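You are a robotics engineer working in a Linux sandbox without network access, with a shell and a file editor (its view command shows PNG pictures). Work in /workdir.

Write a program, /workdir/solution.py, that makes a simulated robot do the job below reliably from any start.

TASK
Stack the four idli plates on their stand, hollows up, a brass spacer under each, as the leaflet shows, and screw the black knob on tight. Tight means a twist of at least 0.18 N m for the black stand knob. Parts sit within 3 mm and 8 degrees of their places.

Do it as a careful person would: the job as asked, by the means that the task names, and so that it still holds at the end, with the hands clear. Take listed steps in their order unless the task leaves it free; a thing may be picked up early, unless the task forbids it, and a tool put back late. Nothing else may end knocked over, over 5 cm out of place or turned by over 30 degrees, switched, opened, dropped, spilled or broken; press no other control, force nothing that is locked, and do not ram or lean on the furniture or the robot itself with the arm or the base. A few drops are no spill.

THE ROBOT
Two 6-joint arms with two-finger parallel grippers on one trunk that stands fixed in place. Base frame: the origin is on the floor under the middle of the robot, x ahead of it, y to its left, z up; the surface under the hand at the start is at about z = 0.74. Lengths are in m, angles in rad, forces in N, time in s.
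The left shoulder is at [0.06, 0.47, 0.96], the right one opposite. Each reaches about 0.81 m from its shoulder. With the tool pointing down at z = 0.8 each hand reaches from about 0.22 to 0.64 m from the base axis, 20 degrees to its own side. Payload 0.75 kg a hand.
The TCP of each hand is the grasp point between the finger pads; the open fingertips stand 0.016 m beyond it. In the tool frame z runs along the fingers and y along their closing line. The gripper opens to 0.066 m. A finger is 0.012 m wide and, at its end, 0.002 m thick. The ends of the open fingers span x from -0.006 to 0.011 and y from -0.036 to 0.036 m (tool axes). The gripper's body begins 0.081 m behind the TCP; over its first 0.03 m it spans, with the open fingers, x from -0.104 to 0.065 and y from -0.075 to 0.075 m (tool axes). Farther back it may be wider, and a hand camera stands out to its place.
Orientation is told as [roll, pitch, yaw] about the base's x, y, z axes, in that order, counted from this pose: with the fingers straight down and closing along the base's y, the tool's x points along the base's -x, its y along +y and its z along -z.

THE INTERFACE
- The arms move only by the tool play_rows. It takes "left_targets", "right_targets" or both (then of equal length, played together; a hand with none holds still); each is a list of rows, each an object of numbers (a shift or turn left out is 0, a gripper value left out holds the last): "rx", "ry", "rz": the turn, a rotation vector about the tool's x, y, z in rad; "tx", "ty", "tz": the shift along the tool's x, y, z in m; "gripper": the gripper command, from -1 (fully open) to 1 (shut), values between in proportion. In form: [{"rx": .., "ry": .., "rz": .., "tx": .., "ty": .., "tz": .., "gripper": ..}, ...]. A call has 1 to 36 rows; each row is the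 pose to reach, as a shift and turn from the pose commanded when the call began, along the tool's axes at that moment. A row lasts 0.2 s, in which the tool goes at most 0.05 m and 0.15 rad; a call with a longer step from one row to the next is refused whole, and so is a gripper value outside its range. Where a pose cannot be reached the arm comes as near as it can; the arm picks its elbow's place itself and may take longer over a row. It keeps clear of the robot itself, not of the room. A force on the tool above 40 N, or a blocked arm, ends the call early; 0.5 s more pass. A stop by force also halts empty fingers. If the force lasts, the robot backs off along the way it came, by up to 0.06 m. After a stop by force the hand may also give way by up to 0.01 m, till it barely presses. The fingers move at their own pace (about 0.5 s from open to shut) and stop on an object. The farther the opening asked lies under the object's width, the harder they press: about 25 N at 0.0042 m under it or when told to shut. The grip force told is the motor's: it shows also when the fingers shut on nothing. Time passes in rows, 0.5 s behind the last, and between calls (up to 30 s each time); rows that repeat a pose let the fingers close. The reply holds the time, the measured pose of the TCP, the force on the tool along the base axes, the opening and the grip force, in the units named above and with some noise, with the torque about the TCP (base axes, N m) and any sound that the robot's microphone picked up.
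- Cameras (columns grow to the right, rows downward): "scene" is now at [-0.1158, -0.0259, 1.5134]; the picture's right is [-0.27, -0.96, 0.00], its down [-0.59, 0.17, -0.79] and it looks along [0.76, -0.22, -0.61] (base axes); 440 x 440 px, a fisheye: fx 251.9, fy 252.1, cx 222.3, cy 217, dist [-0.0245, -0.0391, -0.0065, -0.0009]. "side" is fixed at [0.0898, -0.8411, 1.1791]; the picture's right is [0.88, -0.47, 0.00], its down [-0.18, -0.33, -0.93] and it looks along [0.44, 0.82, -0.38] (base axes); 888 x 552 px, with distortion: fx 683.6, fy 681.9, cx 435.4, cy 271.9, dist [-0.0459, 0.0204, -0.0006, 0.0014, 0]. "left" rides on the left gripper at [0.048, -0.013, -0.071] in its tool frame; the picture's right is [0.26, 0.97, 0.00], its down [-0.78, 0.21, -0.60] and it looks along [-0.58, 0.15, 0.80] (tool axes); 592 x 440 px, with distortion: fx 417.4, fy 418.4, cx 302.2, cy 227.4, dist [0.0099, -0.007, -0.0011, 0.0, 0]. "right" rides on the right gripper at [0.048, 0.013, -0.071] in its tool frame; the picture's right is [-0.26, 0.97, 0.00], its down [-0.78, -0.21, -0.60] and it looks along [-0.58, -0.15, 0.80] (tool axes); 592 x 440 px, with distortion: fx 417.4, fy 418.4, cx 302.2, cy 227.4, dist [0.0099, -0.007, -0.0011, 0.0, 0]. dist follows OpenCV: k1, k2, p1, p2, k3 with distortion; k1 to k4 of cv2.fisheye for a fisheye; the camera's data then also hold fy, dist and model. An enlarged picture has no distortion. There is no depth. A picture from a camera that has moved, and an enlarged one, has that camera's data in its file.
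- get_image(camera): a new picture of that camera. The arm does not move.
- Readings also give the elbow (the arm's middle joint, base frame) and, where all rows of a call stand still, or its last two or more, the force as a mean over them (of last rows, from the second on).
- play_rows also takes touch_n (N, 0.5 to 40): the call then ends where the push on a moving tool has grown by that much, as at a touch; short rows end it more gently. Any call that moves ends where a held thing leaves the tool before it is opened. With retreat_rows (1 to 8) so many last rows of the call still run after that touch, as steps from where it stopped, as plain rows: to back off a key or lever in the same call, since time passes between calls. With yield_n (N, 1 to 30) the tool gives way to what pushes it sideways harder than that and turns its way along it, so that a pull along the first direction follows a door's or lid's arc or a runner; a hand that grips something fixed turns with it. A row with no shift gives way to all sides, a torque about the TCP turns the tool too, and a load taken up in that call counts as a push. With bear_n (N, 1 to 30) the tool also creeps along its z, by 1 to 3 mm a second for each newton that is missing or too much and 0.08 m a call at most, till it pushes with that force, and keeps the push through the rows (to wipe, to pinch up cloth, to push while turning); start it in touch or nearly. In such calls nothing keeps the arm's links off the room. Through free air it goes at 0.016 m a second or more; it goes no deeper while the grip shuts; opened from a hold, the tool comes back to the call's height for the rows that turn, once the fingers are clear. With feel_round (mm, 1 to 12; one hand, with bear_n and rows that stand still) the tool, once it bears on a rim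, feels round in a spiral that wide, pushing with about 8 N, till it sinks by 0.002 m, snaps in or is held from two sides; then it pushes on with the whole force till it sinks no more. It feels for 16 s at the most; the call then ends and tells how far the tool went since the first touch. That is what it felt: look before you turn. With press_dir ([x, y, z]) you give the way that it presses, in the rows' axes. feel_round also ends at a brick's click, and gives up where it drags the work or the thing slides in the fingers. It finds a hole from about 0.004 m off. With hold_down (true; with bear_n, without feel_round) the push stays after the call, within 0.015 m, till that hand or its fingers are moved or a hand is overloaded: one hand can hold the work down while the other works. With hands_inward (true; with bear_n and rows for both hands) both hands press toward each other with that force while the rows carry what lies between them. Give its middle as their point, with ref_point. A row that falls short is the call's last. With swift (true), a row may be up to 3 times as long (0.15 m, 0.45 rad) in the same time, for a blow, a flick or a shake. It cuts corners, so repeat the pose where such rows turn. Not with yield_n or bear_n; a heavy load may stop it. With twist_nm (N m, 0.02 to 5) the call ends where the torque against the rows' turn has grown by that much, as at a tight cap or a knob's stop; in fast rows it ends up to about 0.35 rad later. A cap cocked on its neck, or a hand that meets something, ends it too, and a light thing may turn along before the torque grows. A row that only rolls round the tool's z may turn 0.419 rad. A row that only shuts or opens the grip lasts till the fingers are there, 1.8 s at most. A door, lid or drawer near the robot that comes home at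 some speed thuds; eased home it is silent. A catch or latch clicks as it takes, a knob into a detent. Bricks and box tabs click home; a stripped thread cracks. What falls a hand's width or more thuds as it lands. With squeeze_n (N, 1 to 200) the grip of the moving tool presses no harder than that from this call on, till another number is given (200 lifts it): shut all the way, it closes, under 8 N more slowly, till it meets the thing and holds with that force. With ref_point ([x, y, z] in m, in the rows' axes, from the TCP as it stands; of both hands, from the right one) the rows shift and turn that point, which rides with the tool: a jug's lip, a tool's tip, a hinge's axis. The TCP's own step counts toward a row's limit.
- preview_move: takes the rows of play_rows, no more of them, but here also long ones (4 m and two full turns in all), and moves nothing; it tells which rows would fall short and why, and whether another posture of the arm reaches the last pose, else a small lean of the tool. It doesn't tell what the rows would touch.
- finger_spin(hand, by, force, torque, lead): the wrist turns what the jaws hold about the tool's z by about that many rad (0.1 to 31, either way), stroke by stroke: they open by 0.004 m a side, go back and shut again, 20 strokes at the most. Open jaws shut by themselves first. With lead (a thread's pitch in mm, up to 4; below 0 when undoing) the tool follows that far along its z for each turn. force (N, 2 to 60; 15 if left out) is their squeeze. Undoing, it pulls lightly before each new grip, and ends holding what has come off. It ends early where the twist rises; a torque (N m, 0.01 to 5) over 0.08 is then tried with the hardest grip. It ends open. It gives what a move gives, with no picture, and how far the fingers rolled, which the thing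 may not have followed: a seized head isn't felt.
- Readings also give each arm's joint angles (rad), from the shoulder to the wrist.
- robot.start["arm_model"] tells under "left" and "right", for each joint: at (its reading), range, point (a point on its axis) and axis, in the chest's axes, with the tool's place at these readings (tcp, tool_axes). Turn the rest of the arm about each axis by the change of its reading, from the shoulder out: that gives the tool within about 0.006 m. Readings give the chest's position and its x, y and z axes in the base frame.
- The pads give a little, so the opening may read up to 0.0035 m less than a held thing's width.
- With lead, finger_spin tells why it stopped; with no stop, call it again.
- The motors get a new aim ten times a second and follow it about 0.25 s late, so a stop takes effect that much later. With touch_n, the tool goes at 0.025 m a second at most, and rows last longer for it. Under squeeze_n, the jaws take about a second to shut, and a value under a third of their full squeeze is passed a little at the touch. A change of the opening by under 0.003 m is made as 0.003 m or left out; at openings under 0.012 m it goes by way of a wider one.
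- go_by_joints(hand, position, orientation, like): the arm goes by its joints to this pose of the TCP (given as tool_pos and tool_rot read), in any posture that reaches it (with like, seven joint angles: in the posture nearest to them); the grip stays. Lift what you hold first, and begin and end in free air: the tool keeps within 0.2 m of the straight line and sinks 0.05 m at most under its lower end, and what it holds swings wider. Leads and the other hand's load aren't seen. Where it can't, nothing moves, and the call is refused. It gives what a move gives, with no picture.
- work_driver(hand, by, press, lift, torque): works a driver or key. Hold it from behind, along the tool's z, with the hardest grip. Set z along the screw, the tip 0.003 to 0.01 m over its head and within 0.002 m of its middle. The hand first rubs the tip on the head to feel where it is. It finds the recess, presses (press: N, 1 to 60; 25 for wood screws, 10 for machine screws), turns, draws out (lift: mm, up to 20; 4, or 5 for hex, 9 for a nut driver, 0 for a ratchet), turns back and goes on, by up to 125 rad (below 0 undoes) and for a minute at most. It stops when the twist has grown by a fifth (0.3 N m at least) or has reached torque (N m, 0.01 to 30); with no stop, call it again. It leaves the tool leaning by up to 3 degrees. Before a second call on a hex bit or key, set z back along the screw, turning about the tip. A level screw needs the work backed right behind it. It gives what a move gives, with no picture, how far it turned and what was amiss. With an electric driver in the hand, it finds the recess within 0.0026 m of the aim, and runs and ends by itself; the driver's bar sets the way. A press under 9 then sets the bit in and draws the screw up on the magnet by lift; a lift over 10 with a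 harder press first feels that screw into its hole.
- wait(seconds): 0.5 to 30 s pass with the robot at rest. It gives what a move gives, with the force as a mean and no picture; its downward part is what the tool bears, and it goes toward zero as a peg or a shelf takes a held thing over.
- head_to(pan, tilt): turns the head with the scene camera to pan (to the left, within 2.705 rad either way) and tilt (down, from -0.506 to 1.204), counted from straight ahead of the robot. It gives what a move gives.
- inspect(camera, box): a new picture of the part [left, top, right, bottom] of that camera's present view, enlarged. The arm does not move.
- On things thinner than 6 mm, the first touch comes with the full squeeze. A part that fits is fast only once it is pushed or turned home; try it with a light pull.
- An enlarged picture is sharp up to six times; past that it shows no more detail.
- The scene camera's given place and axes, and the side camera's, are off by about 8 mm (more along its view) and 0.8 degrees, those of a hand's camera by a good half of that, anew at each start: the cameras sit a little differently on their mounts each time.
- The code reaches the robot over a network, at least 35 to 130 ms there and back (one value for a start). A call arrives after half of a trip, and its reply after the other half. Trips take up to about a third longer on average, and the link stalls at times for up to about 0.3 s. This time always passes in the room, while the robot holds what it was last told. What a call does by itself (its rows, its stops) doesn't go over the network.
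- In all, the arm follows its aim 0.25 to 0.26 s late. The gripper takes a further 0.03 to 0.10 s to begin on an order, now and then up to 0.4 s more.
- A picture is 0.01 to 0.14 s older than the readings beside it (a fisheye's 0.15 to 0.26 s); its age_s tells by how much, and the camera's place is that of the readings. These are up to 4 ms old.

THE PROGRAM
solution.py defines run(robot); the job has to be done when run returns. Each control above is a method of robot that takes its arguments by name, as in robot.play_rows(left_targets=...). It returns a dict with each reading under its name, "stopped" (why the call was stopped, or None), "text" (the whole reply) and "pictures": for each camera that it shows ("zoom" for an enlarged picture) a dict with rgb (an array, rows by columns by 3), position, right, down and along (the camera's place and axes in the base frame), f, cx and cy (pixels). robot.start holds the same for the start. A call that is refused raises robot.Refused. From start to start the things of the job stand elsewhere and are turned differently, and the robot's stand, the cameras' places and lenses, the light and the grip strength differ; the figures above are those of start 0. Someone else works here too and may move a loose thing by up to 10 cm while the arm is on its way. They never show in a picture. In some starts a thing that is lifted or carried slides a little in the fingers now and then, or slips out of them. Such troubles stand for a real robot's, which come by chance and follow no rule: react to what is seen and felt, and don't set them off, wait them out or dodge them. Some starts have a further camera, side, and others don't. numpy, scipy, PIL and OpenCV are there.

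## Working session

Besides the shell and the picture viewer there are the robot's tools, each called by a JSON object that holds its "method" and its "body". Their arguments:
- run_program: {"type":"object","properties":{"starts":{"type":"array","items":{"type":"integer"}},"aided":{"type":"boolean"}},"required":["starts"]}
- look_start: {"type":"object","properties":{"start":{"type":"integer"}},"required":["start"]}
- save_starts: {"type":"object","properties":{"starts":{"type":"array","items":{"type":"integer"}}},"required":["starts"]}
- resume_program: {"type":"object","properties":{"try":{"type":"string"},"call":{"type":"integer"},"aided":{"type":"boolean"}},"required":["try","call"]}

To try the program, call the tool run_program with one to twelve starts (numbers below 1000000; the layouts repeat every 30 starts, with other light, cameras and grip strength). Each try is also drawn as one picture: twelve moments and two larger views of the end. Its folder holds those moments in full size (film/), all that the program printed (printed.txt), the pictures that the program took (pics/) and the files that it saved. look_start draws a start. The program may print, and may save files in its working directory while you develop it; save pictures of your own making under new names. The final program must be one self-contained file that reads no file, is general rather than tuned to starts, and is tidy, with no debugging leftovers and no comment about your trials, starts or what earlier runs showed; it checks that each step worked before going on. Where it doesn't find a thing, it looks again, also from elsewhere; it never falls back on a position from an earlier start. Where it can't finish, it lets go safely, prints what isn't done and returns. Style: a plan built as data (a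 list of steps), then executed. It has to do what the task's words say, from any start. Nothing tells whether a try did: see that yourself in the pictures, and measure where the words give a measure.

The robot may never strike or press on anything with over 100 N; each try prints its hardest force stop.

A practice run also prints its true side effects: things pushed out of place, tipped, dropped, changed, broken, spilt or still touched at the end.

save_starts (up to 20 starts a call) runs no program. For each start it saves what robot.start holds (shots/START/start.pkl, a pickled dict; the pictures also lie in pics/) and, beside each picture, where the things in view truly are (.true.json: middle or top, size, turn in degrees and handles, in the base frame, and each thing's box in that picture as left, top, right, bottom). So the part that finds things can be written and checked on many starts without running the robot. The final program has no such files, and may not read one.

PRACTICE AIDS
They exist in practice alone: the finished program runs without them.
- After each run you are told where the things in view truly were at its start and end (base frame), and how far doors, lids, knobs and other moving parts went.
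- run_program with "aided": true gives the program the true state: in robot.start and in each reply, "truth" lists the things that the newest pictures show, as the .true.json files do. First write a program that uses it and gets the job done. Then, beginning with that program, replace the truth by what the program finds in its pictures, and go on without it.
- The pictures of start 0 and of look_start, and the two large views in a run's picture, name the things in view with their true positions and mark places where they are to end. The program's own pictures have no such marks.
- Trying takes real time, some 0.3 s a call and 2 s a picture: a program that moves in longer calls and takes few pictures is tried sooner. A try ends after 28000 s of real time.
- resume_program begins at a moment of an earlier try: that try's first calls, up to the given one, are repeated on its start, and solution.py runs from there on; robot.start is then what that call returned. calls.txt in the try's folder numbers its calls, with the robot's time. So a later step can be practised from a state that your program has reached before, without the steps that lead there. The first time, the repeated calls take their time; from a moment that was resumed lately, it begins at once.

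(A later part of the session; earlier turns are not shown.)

```bash
cd /workdir; ls; ls src dev runs; wc -l src/* dev/*.py; cat src/10_geometry.py src/20_camera.py
```

```text
dev
pics
runs
shots
solution.py
src
start0
dev:
base.py
build.sh
cam.py
dbg.py
e1.py
e2.py
e3.py
e4.py
kin.py
mont.py
pre.py
vis1.py
vis2.py

runs:
002_start0
003_start0
004_start0
005_start0
006_start0
006_start2
006_start4
007_start0

src:
10_geometry.py
20_camera.py
30_things.py
50_arm.py
   82 src/10_geometry.py
  213 src/20_camera.py
  120 src/30_things.py
  252 src/50_arm.py
   41 dev/base.py
   38 dev/cam.py
   12 dev/dbg.py
   19 dev/e1.py
   28 dev/e2.py
   32 dev/e3.py
   42 dev/e4.py
   48 dev/kin.py
   12 dev/mont.py
   18 dev/pre.py
   88 dev/vis1.py
   65 dev/vis2.py
 1110 total
import math

import cv2
import numpy as np
from scipy.ndimage import gaussian_filter1d
from scipy.spatial.transform import Rotation

# ---------------------------------------------------------------- geometry

UP = np.array([0.0, 0.0, 1.0])
LEVEL = np.eye(3)
THIRD = 2 * math.pi / 3
DEG = math.pi / 180


class Trouble(Exception):
    """A step did not work out."""


def unit(v):
    return np.asarray(v, float) / np.linalg.norm(v)


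def wrap(angle, period=2 * math.pi):
    return (angle + period / 2) % period - period / 2


def flat(v):
    return np.array([v[0], v[1], 0.0])


def toward(azimuth):
    return np.array([math.cos(azimuth), math.sin(azimuth), 0.0])


def azimuth_of(v):
    return math.atan2(v[1], v[0])


def turn(vector):
    """Rotation matrix of a rotation vector."""
    return cv2.Rodrigues(np.asarray(vector, float))[0]


def turn_of(R):
    return Rotation.from_matrix(R).as_rotvec()


def leaning(x, y):
    return turn([x, y, 0.0])


def frame_of(axis):
    """The smallest rotation that takes the vertical to this axis."""
    w = np.cross(UP, axis)
    size = np.linalg.norm(w)
    return turn(w * math.atan2(size, axis[2]) / max(size, 1e-9))


def hand_frame(heading, tilt):
    """Tool axes with the fingers tilted from straight down toward heading, and closing across it."""
    return turn(UP * heading) @ turn([0, -tilt, 0]) @ np.diag([-1.0, 1.0, -1.0])


def heading_of(R):
    return math.atan2(-R[0, 1], R[1, 1])


def robust_fit(residual, start, prior, spread, rounds=6):
    """Gauss-Newton with Cauchy weights. Residuals are in units of their own scatter; the unknowns
    have the given prior values and spreads. Returns the unknowns, their covariance and the residuals."""
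    x, spread = np.array(start, float), np.asarray(spread, float)
    for _ in range(rounds):
        r = residual(x)
        J = np.array([(residual(x + step) - r) * 1e3 for step in np.diag(spread * 1e-3)]).T
        scale = max(2.0, 1.5 * np.median(np.abs(r))) if len(r) else 1.0
        w = 1 / (1 + (r / scale) ** 2)
        cov = np.linalg.inv(J.T @ (w[:, None] * J) + np.eye(len(x)))
        x = x - spread * (cov @ (J.T @ (w * r) + (x - prior) / spread))
    return x, cov * np.outer(spread, spread), residual(x)


# ---------------------------------------------------------------- pictures

class View:
    """One picture with its camera's model."""

    def __init__(self, picture):
        self.rgb = np.asarray(picture['rgb'], np.float32)
        self.h, self.w = self.rgb.shape[:2]
        self.pos = np.array(picture['position'], float)
        axes = np.array([picture['right'], picture['down'], picture['along']], float).T
        self.R = Rotation.from_matrix(axes).as_matrix()
        self.f = np.array([picture['f'], picture.get('fy', picture['f'])], float)
        self.c = np.array([picture['cx'], picture['cy']], float)
        self.dist = np.array(picture['dist'], float) if picture.get('dist') is not None else None
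        self.fisheye = picture.get('model') == 'fisheye'
        self.tones = np.log(self.rgb + 40)
        self.grey = np.log(self.rgb.mean(2) + 40)
        self.hands = []

    def project(self, points):
        Q = (np.asarray(points, float) - self.pos) @ self.R
        xy = Q[..., :2] / np.maximum(Q[..., 2:], 1e-3)
        if self.dist is not None:
            k = self.dist
            r2 = (xy ** 2).sum(-1, keepdims=True)
            if self.fisheye:
                r = np.sqrt(r2) + 1e-12
                t = np.arctan(r)
                xy = xy * t * (1 + k[0] * t ** 2 + k[1] * t ** 4 + k[2] * t ** 6 + k[3] * t ** 8) / r
            else:
                r2 = np.minimum(r2, 2.0)
                x, y = xy[..., :1], xy[..., 1:]
                skew = [2 * k[2] * x * y + k[3] * (r2 + 2 * x * x), k[2] * (r2 + 2 * y * y) + 2 * k[3] * x * y]
                xy = xy * (1 + k[0] * r2 + k[1] * r2 ** 2) + np.concatenate(skew, -1)
        return xy * self.f + self.c

    def pixels_per_metre(self, point):
        return self.f[0] / np.linalg.norm(point - self.pos)

    def inside(self, uv, margin=2):
        u, v = uv[..., 0], uv[..., 1]
        return (u > margin) & (u < self.w - 1 - margin) & (v > margin) & (v < self.h - 1 - margin)

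    def shows(self, points):
        """Which points lie in the picture with no known finger in front of them."""
        seen = self.inside(self.project(points), 4)
        back = self.pos - points
        back = back / np.linalg.norm(back, axis=1, keepdims=True)
        rays = points[:, None] + back[:, None] * (0.001 * 1.09 ** np.arange(8, 70) - 0.001)[:, None]
        ahead = (rays - self.pos) @ self.R[:, 2] > 0
        for p, R, opening in self.hands:
            seen &= ~(in_fingers((rays - p) @ R, opening) & ahead).any(1)
        return seen

    def flattened(self, centre, half, res, axes=LEVEL):
        """The picture resampled on a square of a plane, and which of it was seen."""
        g = np.arange(-half, half + res / 2, res)
        uv = self.project(centre + g[None, :, None] * axes[:, 0] + g[:, None, None] * axes[:, 1])
        shrink = res * self.pixels_per_metre(centre)
        source = cv2.GaussianBlur(self.rgb, (0, 0), 0.4 * shrink) if shrink > 1.3 else self.rgb
        return sample(source, uv), self.inside(uv)

    def box_round(self, points):
        """A box for inspect, shaped like the picture, that holds these points."""
        uv = self.project(points)
        size = np.array([self.w, self.h])
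        half = size / 2 * np.clip(((uv.max(0) - uv.min(0)) / size).max(), 1 / 6, 1)
        middle = np.clip((uv.max(0) + uv.min(0)) / 2, half, size - half)
        return [int(round(v)) for v in (*(middle - half), *(middle + half))]


def sample(image, uv):
    points = np.asarray(uv, np.float32).reshape(-1, 2)
    padded = np.vstack([points, np.zeros((-len(points) % 1024, 2), np.float32)]).reshape(-1, 1024, 2)
    values = cv2.remap(image, padded, None, cv2.INTER_LINEAR, borderMode=cv2.BORDER_REPLICATE)
    return values.reshape(-1, *image.shape[2:])[:len(points)].reshape(uv.shape[:-1] + image.shape[2:])


def ball(centre, radius):
    """Points on a sphere, to say what an enlarged picture has to hold."""
    d = np.array([[x, y, z] for x in (-1, 0, 1) for y in (-1, 0, 1) for z in (-1, 0, 1) if x or y or z], float)
    return centre + radius * d / np.linalg.norm(d, axis=1, keepdims=True)


# An outline model is an array of rows: a point, the edge's tangent there, and the outward direction.

def line_edges(a, b, outward, n):
    a, b = np.array(a, float), np.array(b, float)
    s = (np.arange(n)[:, None] + 0.5) / n
    return np.hstack([a + s * (b - a), np.tile(unit(b - a), (n, 1)), np.tile(outward, (n, 1))])


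def arc_edges(centre, axes, r, z, n, first=0.0, last=2 * math.pi):
    a = first + (last - first) * (np.arange(n) + 0.5) / n
    outward = np.c_[np.cos(a), np.sin(a)] @ axes[:, :2].T
    tangent = np.c_[-np.sin(a), np.cos(a)] @ axes[:, :2].T
    return np.hstack([centre + r * outward + z * axes[:, 2], tangent, outward])


def facing(view, centre, axes, r):
    """The angles round a cylinder between which its wall faces the camera."""
    v = axes.T @ (view.pos - centre)
    half = math.acos(min(0.95, r / max(math.hypot(v[0], v[1]), 1e-6)))
    return azimuth_of(v) - half, azimuth_of(v) + half


def near_edges(view, centre, axes, r, z, n):
    return arc_edges(centre, axes, r, z, n, *facing(view, centre, axes, r))


def far_edges(view, centre, axes, r, z, n):
    first, last = facing(view, centre, axes, r)
    return arc_edges(centre, axes, r, z, n, last, first + 2 * math.pi)


def wall_edges(view, centre, axes, r, low, high, n):
    sides = [axes @ toward(a) for a in facing(view, centre, axes, r)]
    return np.vstack([line_edges(centre + r * d + low * axes[:, 2], centre + r * d + high * axes[:, 2], d, n)
                      for d in sides])


def outline(view, edges):
    """Picture points and outward normals of an outline model."""
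    uv = view.project(edges[:, :3])
    t = view.project(edges[:, :3] + 1e-5 * edges[:, 3:6]) - uv
    normal = t[:, ::-1] * [1, -1] / (np.linalg.norm(t, axis=1, keepdims=True) + 1e-12)
    outward = view.project(edges[:, :3] + 1e-5 * edges[:, 6:9]) - uv
    return uv, normal * np.where((normal * outward).sum(1) < 0, -1, 1)[:, None]


def edge_steps(image, uv, normal, reach, smooth):
    """The offset along each normal to the best step within reach, and that step's height.
    In a grey image only steps from dark inside to light outside count."""
    s = np.arange(-reach - 3 * smooth, reach + 3 * smooth + 0.01, 0.5)
    line = uv[:, None] + s[:, None] * normal[:, None]
    aside = smooth * (normal[:, ::-1] * [1, -1])[:, None]
    profile = sum(sample(image, line + k * aside) for k in (-1, 0, 1)) / 3
    d = gaussian_filter1d(profile, 2 * smooth, axis=1, order=1, mode='nearest') * 5 * smooth
    d = np.maximum(d, 0) if image.ndim == 2 else np.sqrt((d ** 2).mean(2))
    peak = np.zeros(d.shape, bool)
    peak[:, 1:-1] = (d[:, 1:-1] >= d[:, :-2]) & (d[:, 1:-1] > d[:, 2:])
    score = np.where(peak & (np.abs(s) <= reach), np.sqrt(d) * np.exp(-0.5 * (s / reach) ** 2), 0)
    k = np.clip(score.argmax(1), 1, len(s) - 2)
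    a, b, c = (d[np.arange(len(uv)), k + i] for i in (-1, 0, 1))
    return s[k] + 0.5 * np.clip((c - a) / 2 / np.maximum(2 * b - a - c, 1e-9), -1, 1), b * (score.max(1) > 0)


def shift_scores(view, image, edges, shifts, blur, enough):
    """How well the outline lies on the picture's edges after each shift, from 0 to 1."""
    smooth = cv2.GaussianBlur(image, (0, 0), blur)
    gu, gv = (cv2.Sobel(smooth, -1, *order, ksize=1) * 1.25 * blur for order in ((1, 0), (0, 1)))
    normal = outline(view, edges)[1].astype(np.float32)
    nu, nv = (normal[:, i] if image.ndim == 2 else normal[:, i, None] for i in (0, 1))
    scores = []
    for batch in np.array_split(shifts, 1 + len(shifts) // 2000):
        uv = view.project(edges[:, :3] + batch[:, None])
        u, v = sample(gu, uv), sample(gv, uv)
        across, along = u * nu + v * nv, u * nv - v * nu
        if image.ndim == 3:
            across, along = np.sqrt((across ** 2).mean(2)), np.sqrt((along ** 2).mean(2))
        step = np.maximum(across - np.abs(along), 0)
        scores.append((step / (step + enough) * view.inside(uv)).mean(1))
    return np.concatenate(scores)


def grid(reach, step):
    axes = [np.arange(-round(r / step), round(r / step) + 1) * step for r in reach]
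    return np.stack(np.meshgrid(*axes, indexing='ij'), -1).reshape(-1, 3)


def fit_outline(view, image, model, start, prior, spread, reaches, least, smooth=1.0):
    """Draws model(x) onto the picture's edges. Returns x, its covariance, and for each visible
    point of the outline whether an edge lies on it (nan for the hidden ones)."""
    x = np.array(start, float)
    for reach in reaches:
        edges = model(x)
        uv, normal = outline(view, edges)
        offset, height = edge_steps(image, uv, normal, reach, smooth)
        seen = view.shows(edges[:, :3])
        use = seen & (height > least)
        target = uv + offset[:, None] * normal
        scatter = max(0.3 * smooth, reach / 8)
        x, cov, r = robust_fit(lambda x: ((view.project(model(x)[:, :3]) - target) * normal).sum(1)[use] / scatter,
                               x, prior, spread, 3)
    hits = np.where(seen, 0.0, np.nan)
    hits[use] = np.abs(r) * scatter < smooth
    return x, cov, hits


def share(hits):
    seen = ~np.isnan(hits)
    return hits[seen].mean() if seen.sum() >= 0.25 * len(hits) else 0.0


def dark_spots(image, seen, sigma, least):
    """Centres and strengths of small round dark spots, strongest first."""
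    G = cv2.GaussianBlur(np.log(image.mean(2) + 40), (0, 0), sigma)
    xx, yy = cv2.Sobel(G, -1, 2, 0, ksize=1) * sigma ** 2, cv2.Sobel(G, -1, 0, 2, ksize=1) * sigma ** 2
    xy = cv2.Sobel(G, -1, 1, 1, ksize=3) * sigma ** 2 / 4
    weak = (xx + yy) / 2 - np.hypot((xx - yy) / 2, xy)
    S = np.sqrt(np.maximum(xx * yy - xy ** 2, 0)) * (weak > 0)
    peak = (S == cv2.dilate(S, np.ones((5, 5)))) & (weak > least) & (weak > 0.4 * S) & seen
    peak[[0, -1]] = peak[:, [0, -1]] = False
    y, x = np.nonzero(peak)
    order = np.argsort(-weak[y, x])[:300]
    y, x = y[order], x[order]

    def between(a, b):
        return np.clip((b - a) / 2 / np.maximum(2 * S[y, x] - a - b, 1e-9), -1, 1)

    return np.c_[x + between(S[y, x - 1], S[y, x + 1]), y + between(S[y - 1, x], S[y + 1, x])], weak[y, x]
```

```bash
cd /workdir; cat src/30_things.py src/50_arm.py
```

```text
# ---------------------------------------------------------------- the things and how to find them

TABLE, TRAY = 0.740, 0.744
FOOT_RADIUS, FOOT_RIM, BOSS_TOP = 0.068, 0.0035, 0.016
ROD_RADIUS, ROD_TOP, THREAD = 0.003, 0.180, 0.013
BORE_RADIUS = 0.0035
SPACER_RADIUS, SPACER_HEIGHT = 0.009, 0.015
PLATE_RADIUS, HUB_RADIUS, HUB_HEIGHT = 0.080, 0.0095, 0.023
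PLATE_FACE = 0.012                      # the face with the vents, above the hub's lower end
VENT_GROUP = np.array([[0.054, 0, 0], [0.062, 0, 0], [0.069, 0.005, 0], [0.069, -0.005, 0]])
VENTS = np.vstack([VENT_GROUP @ turn(UP * k * THIRD).T for k in range(3)])
KNOB_RADIUS, KNOB_HEIGHT, STEM_RADIUS, STEM_HEIGHT = 0.016, 0.029, 0.0085, 0.015
FINGER_END = 0.016


class Thing:
    """A round thing: the middle of its underside, its axes, and how well the picture bore it out."""

    def __init__(self, kind, base, axes=LEVEL, quality=1.0):
        self.kind, self.base, self.axes, self.quality = kind, np.array(base, float), axes, quality

    @property
    def axis(self):
        return self.axes[:, 2]

    @property
    def yaw(self):
        return azimuth_of(self.axes[:, 0])

    def at(self, height):
        return self.base + height * self.axis


def in_fingers(points, opening):
    """Which points, given in tool axes, lie inside a finger."""
    x, y, back = points[..., 0], np.abs(points[..., 1]) - opening / 2, FINGER_END - points[..., 2]
    return ((back > -0.0005) & (back < 0.1) & (y > 0.0003) & (y < 0.003 + 0.43 * back)
            & (x > -0.002 - 0.3 * back) & (x < 0.009 + 0.21 * back))


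def finger_edges(opening):
    """The fingers' outline as the hand's own camera sees it, in tool axes."""
    edges = []
    for s in (1, -1):
        y = opening / 2
        edges += [line_edges([-0.00225, s * (y + 0.00017), 0.014], [-0.01585, s * (y + 0.00393), -0.024], [0, -s, 0], 20),
                  line_edges([0.00666, s * y, FINGER_END], [-0.00003, s * y, FINGER_END], [0, -s, 0], 8),
                  line_edges([0.00857, s * (y + 0.00296), 0.014], [0.01389, s * (y + 0.01415), -0.012], [1, 0, 1], 20)]
    return np.vstack(edges)


def find_mount(view, opening):
    """How the camera sits off its nominal place on the hand (shift and turn), from the fingers in
    a view whose camera is given in tool axes. Returns None if they were not made out."""
    edges = finger_edges(opening)
    shifts = grid([0.014, 0.014, 0.016], 0.001)
    start = np.r_[-shifts[shift_scores(view, view.grey, edges[::2], shifts, 4.0, 0.4).argmax()], 0, 0, 0]

    def model(x):
        R = turn(x[3:])
        return np.hstack([(edges[:, :3] - view.pos - x[:3]) @ R + view.pos, edges[:, 3:6] @ R, edges[:, 6:] @ R])

    x, _, hits = fit_outline(view, view.grey, model, start, np.zeros(6), [0.006] * 3 + [0.006] * 3, (10, 5, 3, 2), 0.2)
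    return x if share(hits) > 0.65 else None


def vent_groups(z, power):
    """Groups of four spots (complex positions) in the vents' pattern: spots, plate's centre, direction."""
    groups = []
    for i, j in zip(*np.nonzero(np.abs(np.abs(z[:, None] - z) - 0.008) < 0.002)):
        miss = [np.abs(z - z[j] - (z[j] - z[i]) * (7 + 5j * s) / 8) for s in (1, -1)]
        if max(m.min() for m in miss) < 0.0017:
            spots = [i, j, miss[0].argmin(), miss[1].argmin()]
            way = (z[spots[2]] + z[spots[3]]) / 2 - z[i]
            groups.append((spots, z[j] - 0.062 * way / abs(way), np.angle(way)))
    return sorted(groups, key=lambda group: -power[group[0]].min())[:16]


def find_plate(view, near, reach=0.04, axis=UP):
    """The plate nearest to a guessed place, from the vent holes; its x axis points at a group of them."""
    res, half = 0.0004, PLATE_RADIUS + reach
    axes = frame_of(axis)
    middle = near + PLATE_FACE * axis
    xy, power = dark_spots(*view.flattened(middle, half, res, axes), 0.0012 / res, 0.015)
    xy = xy * res - half
    uv = view.project(middle + xy @ axes[:, :2].T)
    groups = vent_groups(xy[:, 0] + 1j * xy[:, 1], power)
    scale = view.pixels_per_metre(middle)

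    def axes_of(x):
        return leaning(*x[3:5]) @ turn(UP * x[5])

    def vents(x):
        return view.project(VENTS @ axes_of(x).T + x[:3])

    found = []
    for spots, centre, yaw in groups:
        pairs = dict(enumerate(spots))
        for others, other_centre, other_yaw in groups:
            k = int(round((other_yaw - yaw) / THIRD)) % 3
            if 4 * k not in pairs and abs(other_centre - centre) < 0.035 and abs(wrap(other_yaw - yaw, THIRD)) < 0.35:
                pairs.update({4 * k + n: spot for n, spot in enumerate(others)})
        x = prior = np.r_[middle + axes[:, :2] @ [centre.real, centre.imag], turn_of(axes)[:2], yaw]
        for gate in (0.003, 0.0012, 0.0006, 0.0006):
            holes, seen = list(pairs), uv[list(pairs.values())]
            x, _, r = robust_fit(lambda x: (vents(x)[holes] - seen).ravel() / 0.12, x, prior,
                                 [0.03] * 3 + [0.06, 0.06, 0.5], 4)
            D = np.linalg.norm(vents(x)[:, None] - uv, axis=2)
            pairs = {n: D[n].argmin() for n in range(len(VENTS)) if D[n].min() < max(gate * scale, 1.0)}
            if len(pairs) < 4:
                break
        plate = Thing('plate', x[:3] - PLATE_FACE * axes_of(x)[:, 2], axes_of(x), len(pairs))
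        plate.scatter = 0.12 * math.sqrt(np.mean(r ** 2)) / scale
        if len(pairs) >= 6 and np.linalg.norm(plate.base - near) < reach + 0.02:
            found.append(plate)
            if len(pairs) >= 8:
                break
    return max(found, key=lambda plate: plate.quality, default=None)


# ---------------------------------------------------------------- the arms

SIDES = ('left', 'right')
JOINTS = [0, 1, 3, 4, 5, 6]
OPEN = 0.066
WRIST = 0.2                              # from the wrist's middle to the TCP
SLACK = np.array([0.003, 0.006, 0.006, 0.003, 0.003, 0.003])     # friction's dead band in each joint
CAMERA_PLACE = {'left': np.array([0.0484, -0.01285, -0.0706]), 'right': np.array([0.0484, 0.01285, -0.0706])}
CAMERA_AXES = {'left': turn([-0.54376, -0.41816, 1.26407]), 'right': turn([-0.44824, -0.58211, 1.75944])}


class Chain:
    """An arm's kinematics, from the model that the robot tells."""

    def __init__(self, start, side):
        model = start['arm_model'][side]
        chest, chest_axes = np.array(start['chest position']), np.array(start['chest axes']).T
        self.at = np.array(model['at'])[JOINTS]
        self.range = np.array(model['range'])[JOINTS]
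        self.points = np.array(model['point'])[JOINTS] @ chest_axes.T + chest
        self.axes = np.array([unit(chest_axes @ model['axis'][j]) for j in JOINTS])
        self.tcp = chest_axes @ model['tcp'] + chest
        self.tool = Rotation.from_matrix(chest_axes @ np.array(model['tool_axes']).T).as_matrix()
        self.shoulder = self.points[1]
        self.sign = np.sign(self.axes[0, 2])
        self.reach = sum(np.linalg.norm(self.points[a] - self.points[b]) for a, b in ((1, 2), (2, 4)))

    def forward(self, q):
        """The tool's place and axes, and each joint's point and axis."""
        R, t = np.eye(3), np.zeros(3)
        points, axes = [], []
        for point, axis, angle in zip(self.points, self.axes, q - self.at):
            points.append(R @ point + t)
            axes.append(R @ axis)
            step = turn(axis * angle)
            t, R = t + R @ (point - step @ point), R @ step
        return R @ self.tcp + t, R @ self.tool, np.array(points), np.array(axes)

    def error(self, q, p, R):
        """How far a pose lies from that of q, and the Jacobian at q."""
        here, axes_here, points, axes = self.forward(q)
        return np.r_[p - here, turn_of(R @ axes_here.T)], np.vstack([np.cross(axes, here - points).T, axes.T])

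    def inverse(self, p, R, seed=None):
        """Joint angles for a pose, or None."""
        if np.linalg.norm(p - WRIST * R[:, 2] - self.shoulder) > self.reach - 0.003:
            return None
        if seed is None:
            bearing = azimuth_of(p - WRIST * R[:, 2] - self.shoulder)
            seed = [self.sign * bearing, 0.2, 1.7, 0, 1.2, self.sign * wrap(bearing - heading_of(R))]
        q = np.array(seed, float)
        for _ in range(40):
            e, J = self.error(q, p, R)
            if np.abs(e).max() < 2e-5:
                return q
            step = np.linalg.solve(J.T @ J + 1e-5 * np.eye(6), J.T @ e)
            q = np.clip(q + step * min(1, 0.4 / np.abs(step).max()), self.range[:, 0] + 0.08, self.range[:, 1] - 0.08)
        return None


class Arm:
    """One arm with its camera. Poses are true ones: the motors' readings with the offsets that
    the arm has learned from its own pictures."""

    def __init__(self, body, side):
        self.body, self.side = body, side
        self.chain = Chain(body.now, side)
        self.offsets, self.mount, self.finger_mount = np.zeros(6), np.zeros(6), np.zeros(6)
        self.lag = np.zeros(6)           # how far the command is reckoned to lie ahead of the motors
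        self.sightings = []
        self.lens = View(body.now['pictures'][side])
        self.read()

    def read(self):
        """Joint angles from the last reply, refined by the finer reading of the TCP's place."""
        now = self.body.now
        q = np.array(now[self.side + '_joint angles'])[JOINTS]
        R = Rotation.from_euler('xyz', now[self.side + '_tool_rot']).as_matrix() @ hand_frame(0, 0)
        e, J = self.chain.error(q, np.array(now[self.side + '_tool_pos']), R)
        weight = np.array([4, 4, 4, 0.6, 0.6, 0.6]) ** 2
        self.q = q + np.linalg.solve(J.T @ (weight[:, None] * J) + 0.3 * np.eye(6), J.T @ (weight * e))
        self.opening = now[self.side + '_gripper_width']

    def pose(self, q=None):
        return self.chain.forward((self.q if q is None else q) + self.offsets)[:2]

    def joints_for(self, p, R, seed=None):
        q = self.chain.inverse(p, R, None if seed is None else seed + self.offsets)
        return None if q is None else q - self.offsets

    def bearing(self, point):
        return azimuth_of(point - self.chain.shoulder)

    def camera(self, p, R, mount=None):
        mount = self.mount if mount is None else mount
        return p + R @ (CAMERA_PLACE[self.side] + mount[:3]), R @ turn(mount[3:]) @ CAMERA_AXES[self.side]

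    def viewpoint(self, target, azimuth, elevation, distance):
        """The tool pose from which the camera looks at target along azimuth, down by elevation."""
        along = CAMERA_AXES[self.side][:, 2]
        tilt = math.acos(math.sin(elevation) / math.hypot(along[0], along[2])) - math.atan2(-along[0], along[2])
        R = hand_frame(azimuth - azimuth_of(hand_frame(0, tilt) @ along), tilt)
        return target - distance * R @ along - R @ CAMERA_PLACE[self.side], R

    def look(self, points=None):
        """A picture, enlarged to what holds the points if any are given."""
        p, R = self.pose()
        self.lens.pos, self.lens.R = self.camera(p, R)
        view = self.body.picture(self.side, None if points is None else self.lens.box_round(points))
        view.pos, view.R = self.lens.pos, self.lens.R
        view.hands = [(*arm.pose(), arm.opening) for arm in self.body.arms.values()]
        return view

    # Learning the offsets

    def note_fingers(self, view):
        pose = view.pos, view.R, view.hands
        view.pos, view.R, view.hands = CAMERA_PLACE[self.side], CAMERA_AXES[self.side], []
        mount = find_mount(view, self.opening)
        view.pos, view.R, view.hands = pose
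        return mount

    def note_plate(self, view, plate, name, height):
        """Keeps a sighting of a plate that lies level at this height; name ties sightings of one plate together."""
        self.sightings.append((self.q, view.R.T @ (plate.base - view.pos), view.R.T @ plate.axes, name, height))

    def learn(self):
        """Fits the joints' and the camera's offsets so that all sightings agree."""
        names = sorted({s[3] for s in self.sightings})

        def seen(x):
            rows = []
            for q, base, axes, _, _ in self.sightings:
                eye, eye_axes = self.camera(*self.chain.forward(q + x[:6])[:2], x[6:12])
                axes = eye_axes @ axes
                rows.append(np.r_[eye + eye_axes @ base, axes[:2, 2], azimuth_of(axes[:, 0])])
            return np.array(rows)

        def residual(x):
            rows, out = seen(x), []
            for name in names:
                mine = [i for i, s in enumerate(self.sightings) if s[3] == name]
                group = rows[mine]
                group[:, 5] = wrap(group[:, 5] - group[0, 5], THIRD)
                mean = group.mean(0)
                out.append(((group - mean) / [4e-4, 4e-4, 4e-4, 0.002, 0.002, 0.003]).ravel())
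                out.append([(mean[2] - self.sightings[mine[0]][4]) / 5e-4, mean[3] / 0.002, mean[4] / 0.002])
            return np.concatenate(out)

        prior = np.r_[self.offsets[0], np.zeros(5), self.finger_mount]
        spread = [1e-4, 0.01, 0.01, 0.045, 0.03, 0.04, 3e-4, 3e-4, 4e-4, 0.003, 0.003, 0.003]
        x, _, r = robust_fit(residual, np.r_[self.offsets, self.mount], prior, spread, 7)
        self.offsets, self.mount = x[:6], x[6:]
        return np.median(np.abs(r))

    # Moving

    def track(self, waypoints, step=0.035, spin=0.13):
        """Joint angles, one set a row, along straight lines through the waypoints (place, axes)."""
        q, path = self.q, []
        p0, R0 = self.pose()
        for p1, R1 in waypoints:
            aside = [wrap(heading_of(R) - self.bearing(p)) for p, R in ((p0, R0), (p1, R1))]
            swing = aside[1] - aside[0] + wrap(self.bearing(p1) - self.bearing(p0))
            rest = turn_of(turn(-UP * swing) @ R1 @ R0.T)
            n = max(1, math.ceil(np.linalg.norm(p1 - p0) / step), math.ceil(math.hypot(swing, np.linalg.norm(rest)) / spin))
            for s in np.arange(1, n + 1) / n:
                q = self.joints_for(p0 + s * (p1 - p0), turn(UP * swing * s) @ turn(rest * s) @ R0, q)
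                if q is None:
                    raise Trouble(f'the {self.side} arm cannot reach {np.round(p1, 3)}')
                path.append(q)
            p0, R0 = p1, R1
        return path

    def rows(self, path):
        """Rows for play_rows; each joint is aimed beyond its goal by its dead band."""
        start = self.q + self.lag
        aims, last, lag = [start], self.q, self.lag
        for q in path:
            lag = np.clip(lag + 2 * (q - last), -SLACK, SLACK)
            aims.append(q + lag)
            last = q
        poses = [self.chain.forward(start)[:2]]
        for a, b in zip(aims, aims[1:]):
            (p0, R0), (p1, R1) = poses[-1], self.chain.forward(b)[:2]
            n = 1 + int(max(np.linalg.norm(p1 - p0) / 0.048, np.linalg.norm(turn_of(R0.T @ R1)) / 0.145))
            poses += [self.chain.forward(a + (b - a) * (i + 1) / n)[:2] for i in range(n)]
        return poses, aims[-1]

    def go(self, *waypoints, step=0.035, opening=None, hold=0, **options):
        path = self.track(waypoints, step)
        return self.body.play({self: path + path[-1:] * hold}, opening, **options)

    def settle(self, p, R, tolerance=0.0005, tries=3, lift=0.010):
        """Comes to a pose from above, so that friction holds every joint back the same way each time."""
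        goal = self.joints_for(p, R, self.q)
        above = self.joints_for(p + lift * UP, R, self.q)
        if goal is None or above is None:
            raise Trouble(f'the {self.side} arm cannot reach {np.round(p, 3)}')
        back = above - goal
        back = np.where(back < 0, -1, 1) * np.maximum(np.abs(back), 2.5 * SLACK)
        for _ in range(tries):
            self.body.play({self: [goal + back, goal + back, goal + back / 2, goal, goal]})
            if np.linalg.norm(self.pose()[0] - p) < tolerance:
                break

    def set_opening(self, opening, rows=2, **options):
        return self.body.play({self: [self.q] * rows}, opening, **options)


class Body:
    """The robot: its last readings, its arms, and the calls that move them."""

    def __init__(self, robot):
        self.robot, self.now = robot, robot.start
        self.arms = {side: Arm(self, side) for side in SIDES}

    def call(self, name, **arguments):
        try:
            self.now = getattr(self.robot, name)(**arguments)
        except self.robot.Refused as refusal:
            raise Trouble(f'{name} was refused: {refusal}')
        for arm in self.arms.values():
            arm.read()
        return self.now

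    def picture(self, camera, box=None):
        if box is None:
            return View(self.robot.get_image(camera=camera)['pictures'][camera])
        return View(self.robot.inspect(camera=camera, box=box)['pictures']['zoom'])

    def play(self, paths, opening=None, **options):
        """Plays joint paths on one arm or both. Returns why it was stopped, or None."""
        plans = {arm: arm.rows(path) for arm, path in paths.items()}
        count = max(len(poses) for poses, _ in plans.values()) - 1
        for first in range(0, count, 36):
            targets = {}
            for arm, (poses, _) in plans.items():
                poses = poses + poses[-1:] * (count + 1 - len(poses))
                p0, R0 = poses[first]
                rows = [dict(zip(('tx', 'ty', 'tz', 'rx', 'ry', 'rz'), map(float, np.r_[R0.T @ (p - p0), turn_of(R0.T @ R)])))
                        for p, R in poses[first + 1:first + 37]]
                if opening is not None:
                    rows[0]['gripper'] = float(np.clip(1 - 2 * opening / OPEN, -1, 1))
                targets[arm.side + '_targets'] = rows
            if self.call('play_rows', **targets, **options)['stopped']:
                break
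        for arm, (_, aim) in plans.items():
            arm.lag = np.zeros(6) if self.now['stopped'] else np.clip(aim - paths[arm][-1], -SLACK, SLACK)
        return self.now['stopped']
```

```bash
cd /workdir; cat dev/dbg.py dev/build.sh dev/pre.py dev/mont.py dev/e4.py; nproc; free -g
```

```text
import pickle, time
np.set_printoptions(precision=4, suppress=True, linewidth=200)
def truth(d,name): return [t for t in d['truth'] if name in t['name']]
REC=[]
def rec(tag,view=None,**k):
    d=dict(tag=tag,**k)
    if view is not None:
        d['view']=dict(rgb=view.rgb.astype(np.uint8),position=view.pos,right=view.R[:,0],down=view.R[:,1],along=view.R[:,2],f=view.f[0],fy=view.f[1],cx=view.c[0],cy=view.c[1],dist=view.dist,model='fisheye' if view.fisheye else 'radial'); d['hands']=view.hands
    REC.append(d)
def dump(): pickle.dump(REC,open('rec.pkl','wb'))
def mm(v): return np.round(np.asarray(v)*1e3,1)
def dg(v): return np.round(np.degrees(v),2)
#!/bin/bash
cd /workdir; cat src/*.py dev/dbg.py "$@" > solution.py; python3 -c "import ast;ast.parse(open('solution.py').read())"
import sys,json,glob,os
for f in sorted(glob.glob('/workdir/src/*.py')): exec(open(f).read())
exec(open('/workdir/dev/dbg.py').read())
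sys.path.insert(0,'/workdir/dev')
from mont import mont
def load(path):
    d=json.load(open(path+'.json')); d['rgb']=cv2.imread(path+'.png')[:,:,::-1].copy(); return d
def recs(run,tag=None):
    out=[]
    for f in sorted(glob.glob(f'/workdir/runs/{run}*/rec.pkl')):
        for d in pickle.load(open(f,'rb')):
            if tag is None or d['tag']==tag: d['run']=f.split('/')[-2]; out.append(d)
    return out
def V(d): v=View(d['view']); v.hands=d['hands']; return v
def bgr(v): return np.clip(v.rgb if hasattr(v,'rgb') else v,0,255).astype(np.uint8)[:,:,::-1].copy()
def draw(im,uv,col=(0,255,0),r=1,k=1):
    for u in np.reshape(uv,(-1,2)):
        if np.all(np.abs(u)<5000): cv2.circle(im,(int(round(((u[0]+0.5)*k-0.5)*16)),int(round(((u[1]+0.5)*k-0.5)*16))),int(r*16),col,-1,cv2.LINE_AA,4)
import sys,cv2,numpy as np
def mont(ims,cols=2,w=592,out='/tmp/m.png'):
    h=int(w*440/592); L=[]
    for im in ims:
        name=''
        if isinstance(im,str): name=im.split('/')[-1][:-4]; im=cv2.imread(im)
        s=min(w/im.shape[1],h/im.shape[0]); a=cv2.resize(im,None,fx=s,fy=s,interpolation=cv2.INTER_AREA if s<1 else cv2.INTER_CUBIC)
        c=np.zeros((h,w,3),np.uint8); c[:min(h,a.shape[0]),:min(w,a.shape[1])]=a[:h,:w]
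        cv2.putText(c,name,(4,14),0,0.45,(255,255,0),1); L.append(c)
    while len(L)%cols: L.append(np.zeros((h,w,3),np.uint8))
    cv2.imwrite(out,np.vstack([np.hstack(L[i:i+cols]) for i in range(0,len(L),cols)]))
if __name__=='__main__': mont(sys.argv[3:],int(sys.argv[1]),int(sys.argv[2]))
def run(robot):
    b=Body(robot); A=b.arms
    T=robot.start['truth']; rec('truth',T=T)
    b.play({a:a.track([(a.chain.shoulder+[0.28,0,0.05],hand_frame(0,0))]) for a in A.values()})
    b.call('head_to',pan=0.0,tilt=0.9)
    full=b.picture('scene'); rec('full',full)
    for y in (-0.36,0,0.36):
        pts=np.array([[x,y+dy,TABLE] for x in (0.22,0.74) for dy in (-0.23,0.23)])
        box=full.box_round(pts); v=b.picture('scene',box); rec('survey',v,box=box)
    T2=b.robot.get_image(camera='scene')['truth']; rec('truth',T=T2)
    P={}
    for a in A.values():
        P[a]=sorted([np.array(t['centre']) for t in T2 if 'plate' in t['name'] and t['centre'][1]*a.chain.sign<0],key=lambda p:p[0]); 
        for p in P[a]: p[2]=TRAY
    M={a:[] for a in A.values()}
    for k,da,el,d in [(0,0,56,0.26),(0,0.7,48,0.22),(0,-0.7,48,0.22),(1,0,32,0.24),(1,0,55,0.22)]:
        b.play({a:a.track([a.viewpoint(P[a][k]+[0,0,0.012],a.bearing(P[a][k])+da*a.chain.sign,el*DEG,d)]) for a in A.values()})
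        for a in A.values():
            v=a.look(); m=a.note_fingers(v); pl=find_plate(v,P[a][k]); rec('cal',v,side=a.side,q=a.q,m=m)
            if m is not None: M[a].append(m)
            if pl is not None: a.note_plate(v,pl,k,TRAY)
            print(a.side,a.q.round(2),None if m is None else (mm(m[:3]),dg(m[3:])),None if pl is None else (mm(pl.base-P[a][k]),pl.quality,mm(pl.scatter*10)/10))
    for a in A.values():
        a.finger_mount=np.median(M[a],0); a.mount=a.finger_mount.copy(); t=time.time(); r=a.learn(); print(a.side,'learn',round(r,2),dg(a.offsets),mm(a.mount[:3]),dg(a.mount[3:]),time.time()-t)
        rec('arm',side=a.side,sight=a.sightings,off=a.offsets,mount=a.mount)
    S={a:sorted([np.r_[t['centre'][:2],TRAY] for t in T2 if 'spacer' in t['name'] and t['centre'][1]*a.chain.sign<0],key=lambda p:p[0]) for a in A.values()}
    b.play({a:a.track([(a.pose()[0]*[1,1,0]+[0,0,0.9],a.pose()[1]),a.viewpoint(S[a][1]+[0,0,0.012],a.bearing(S[a][1]),50*DEG,0.19)]) for a in A.values()})
    for a in A.values(): rec('spacer',a.look(),near=S[a][1]); rec('spacer',a.look(ball(S[a][1],0.04)),near=S[a][1])
    a=A['right']; kn=[t for t in T2 if 'knob' in t['name']][0]; kn=np.r_[kn['centre'][:2],kn['foot_top_z'][0]]
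    a.go((a.pose()[0]*[1,1,0]+[0,0,0.9],a.pose()[1]),a.viewpoint(kn+[0,0,0.02],a.bearing(kn),50*DEG,0.19))
    rec('knob',a.look(),near=kn); rec('knob',a.look(ball(kn+[0,0,0.015],0.05)),near=kn)
    ft=np.r_[[t for t in T2 if 'foot' in t['name']][0]['centre'][:2],TABLE]
    b.play({a:a.track([(a.pose()[0]*[1,1,0]+[0,0,0.93],a.pose()[1]),a.viewpoint(ft+[0,0,0.11],a.bearing(ft),27*DEG,0.33)]) for a in A.values()})
    for a in A.values(): rec('stand',a.look(),near=ft,side=a.side); rec('stand',a.look(np.vstack([ball(ft,0.075),ball(ft+[0,0,0.18],0.015)])),near=ft,side=a.side); print(a.q.round(2))
    rng=np.random.default_rng(0)
    for a in [A['right']]:
        p0,R=a.pose()
        for i in range(5):
            p=p0+rng.normal(size=3)*0.002; E=[]
            for k in range(3): a.settle(p,R,tries=1); E.append(mm(a.pose()[0]-p))
            print('settle',*E)
    dump()
2
               total        used        free      shared  buff/cache   available
Mem:               3           0           3           0           0           3
Swap:              0           0           0
```

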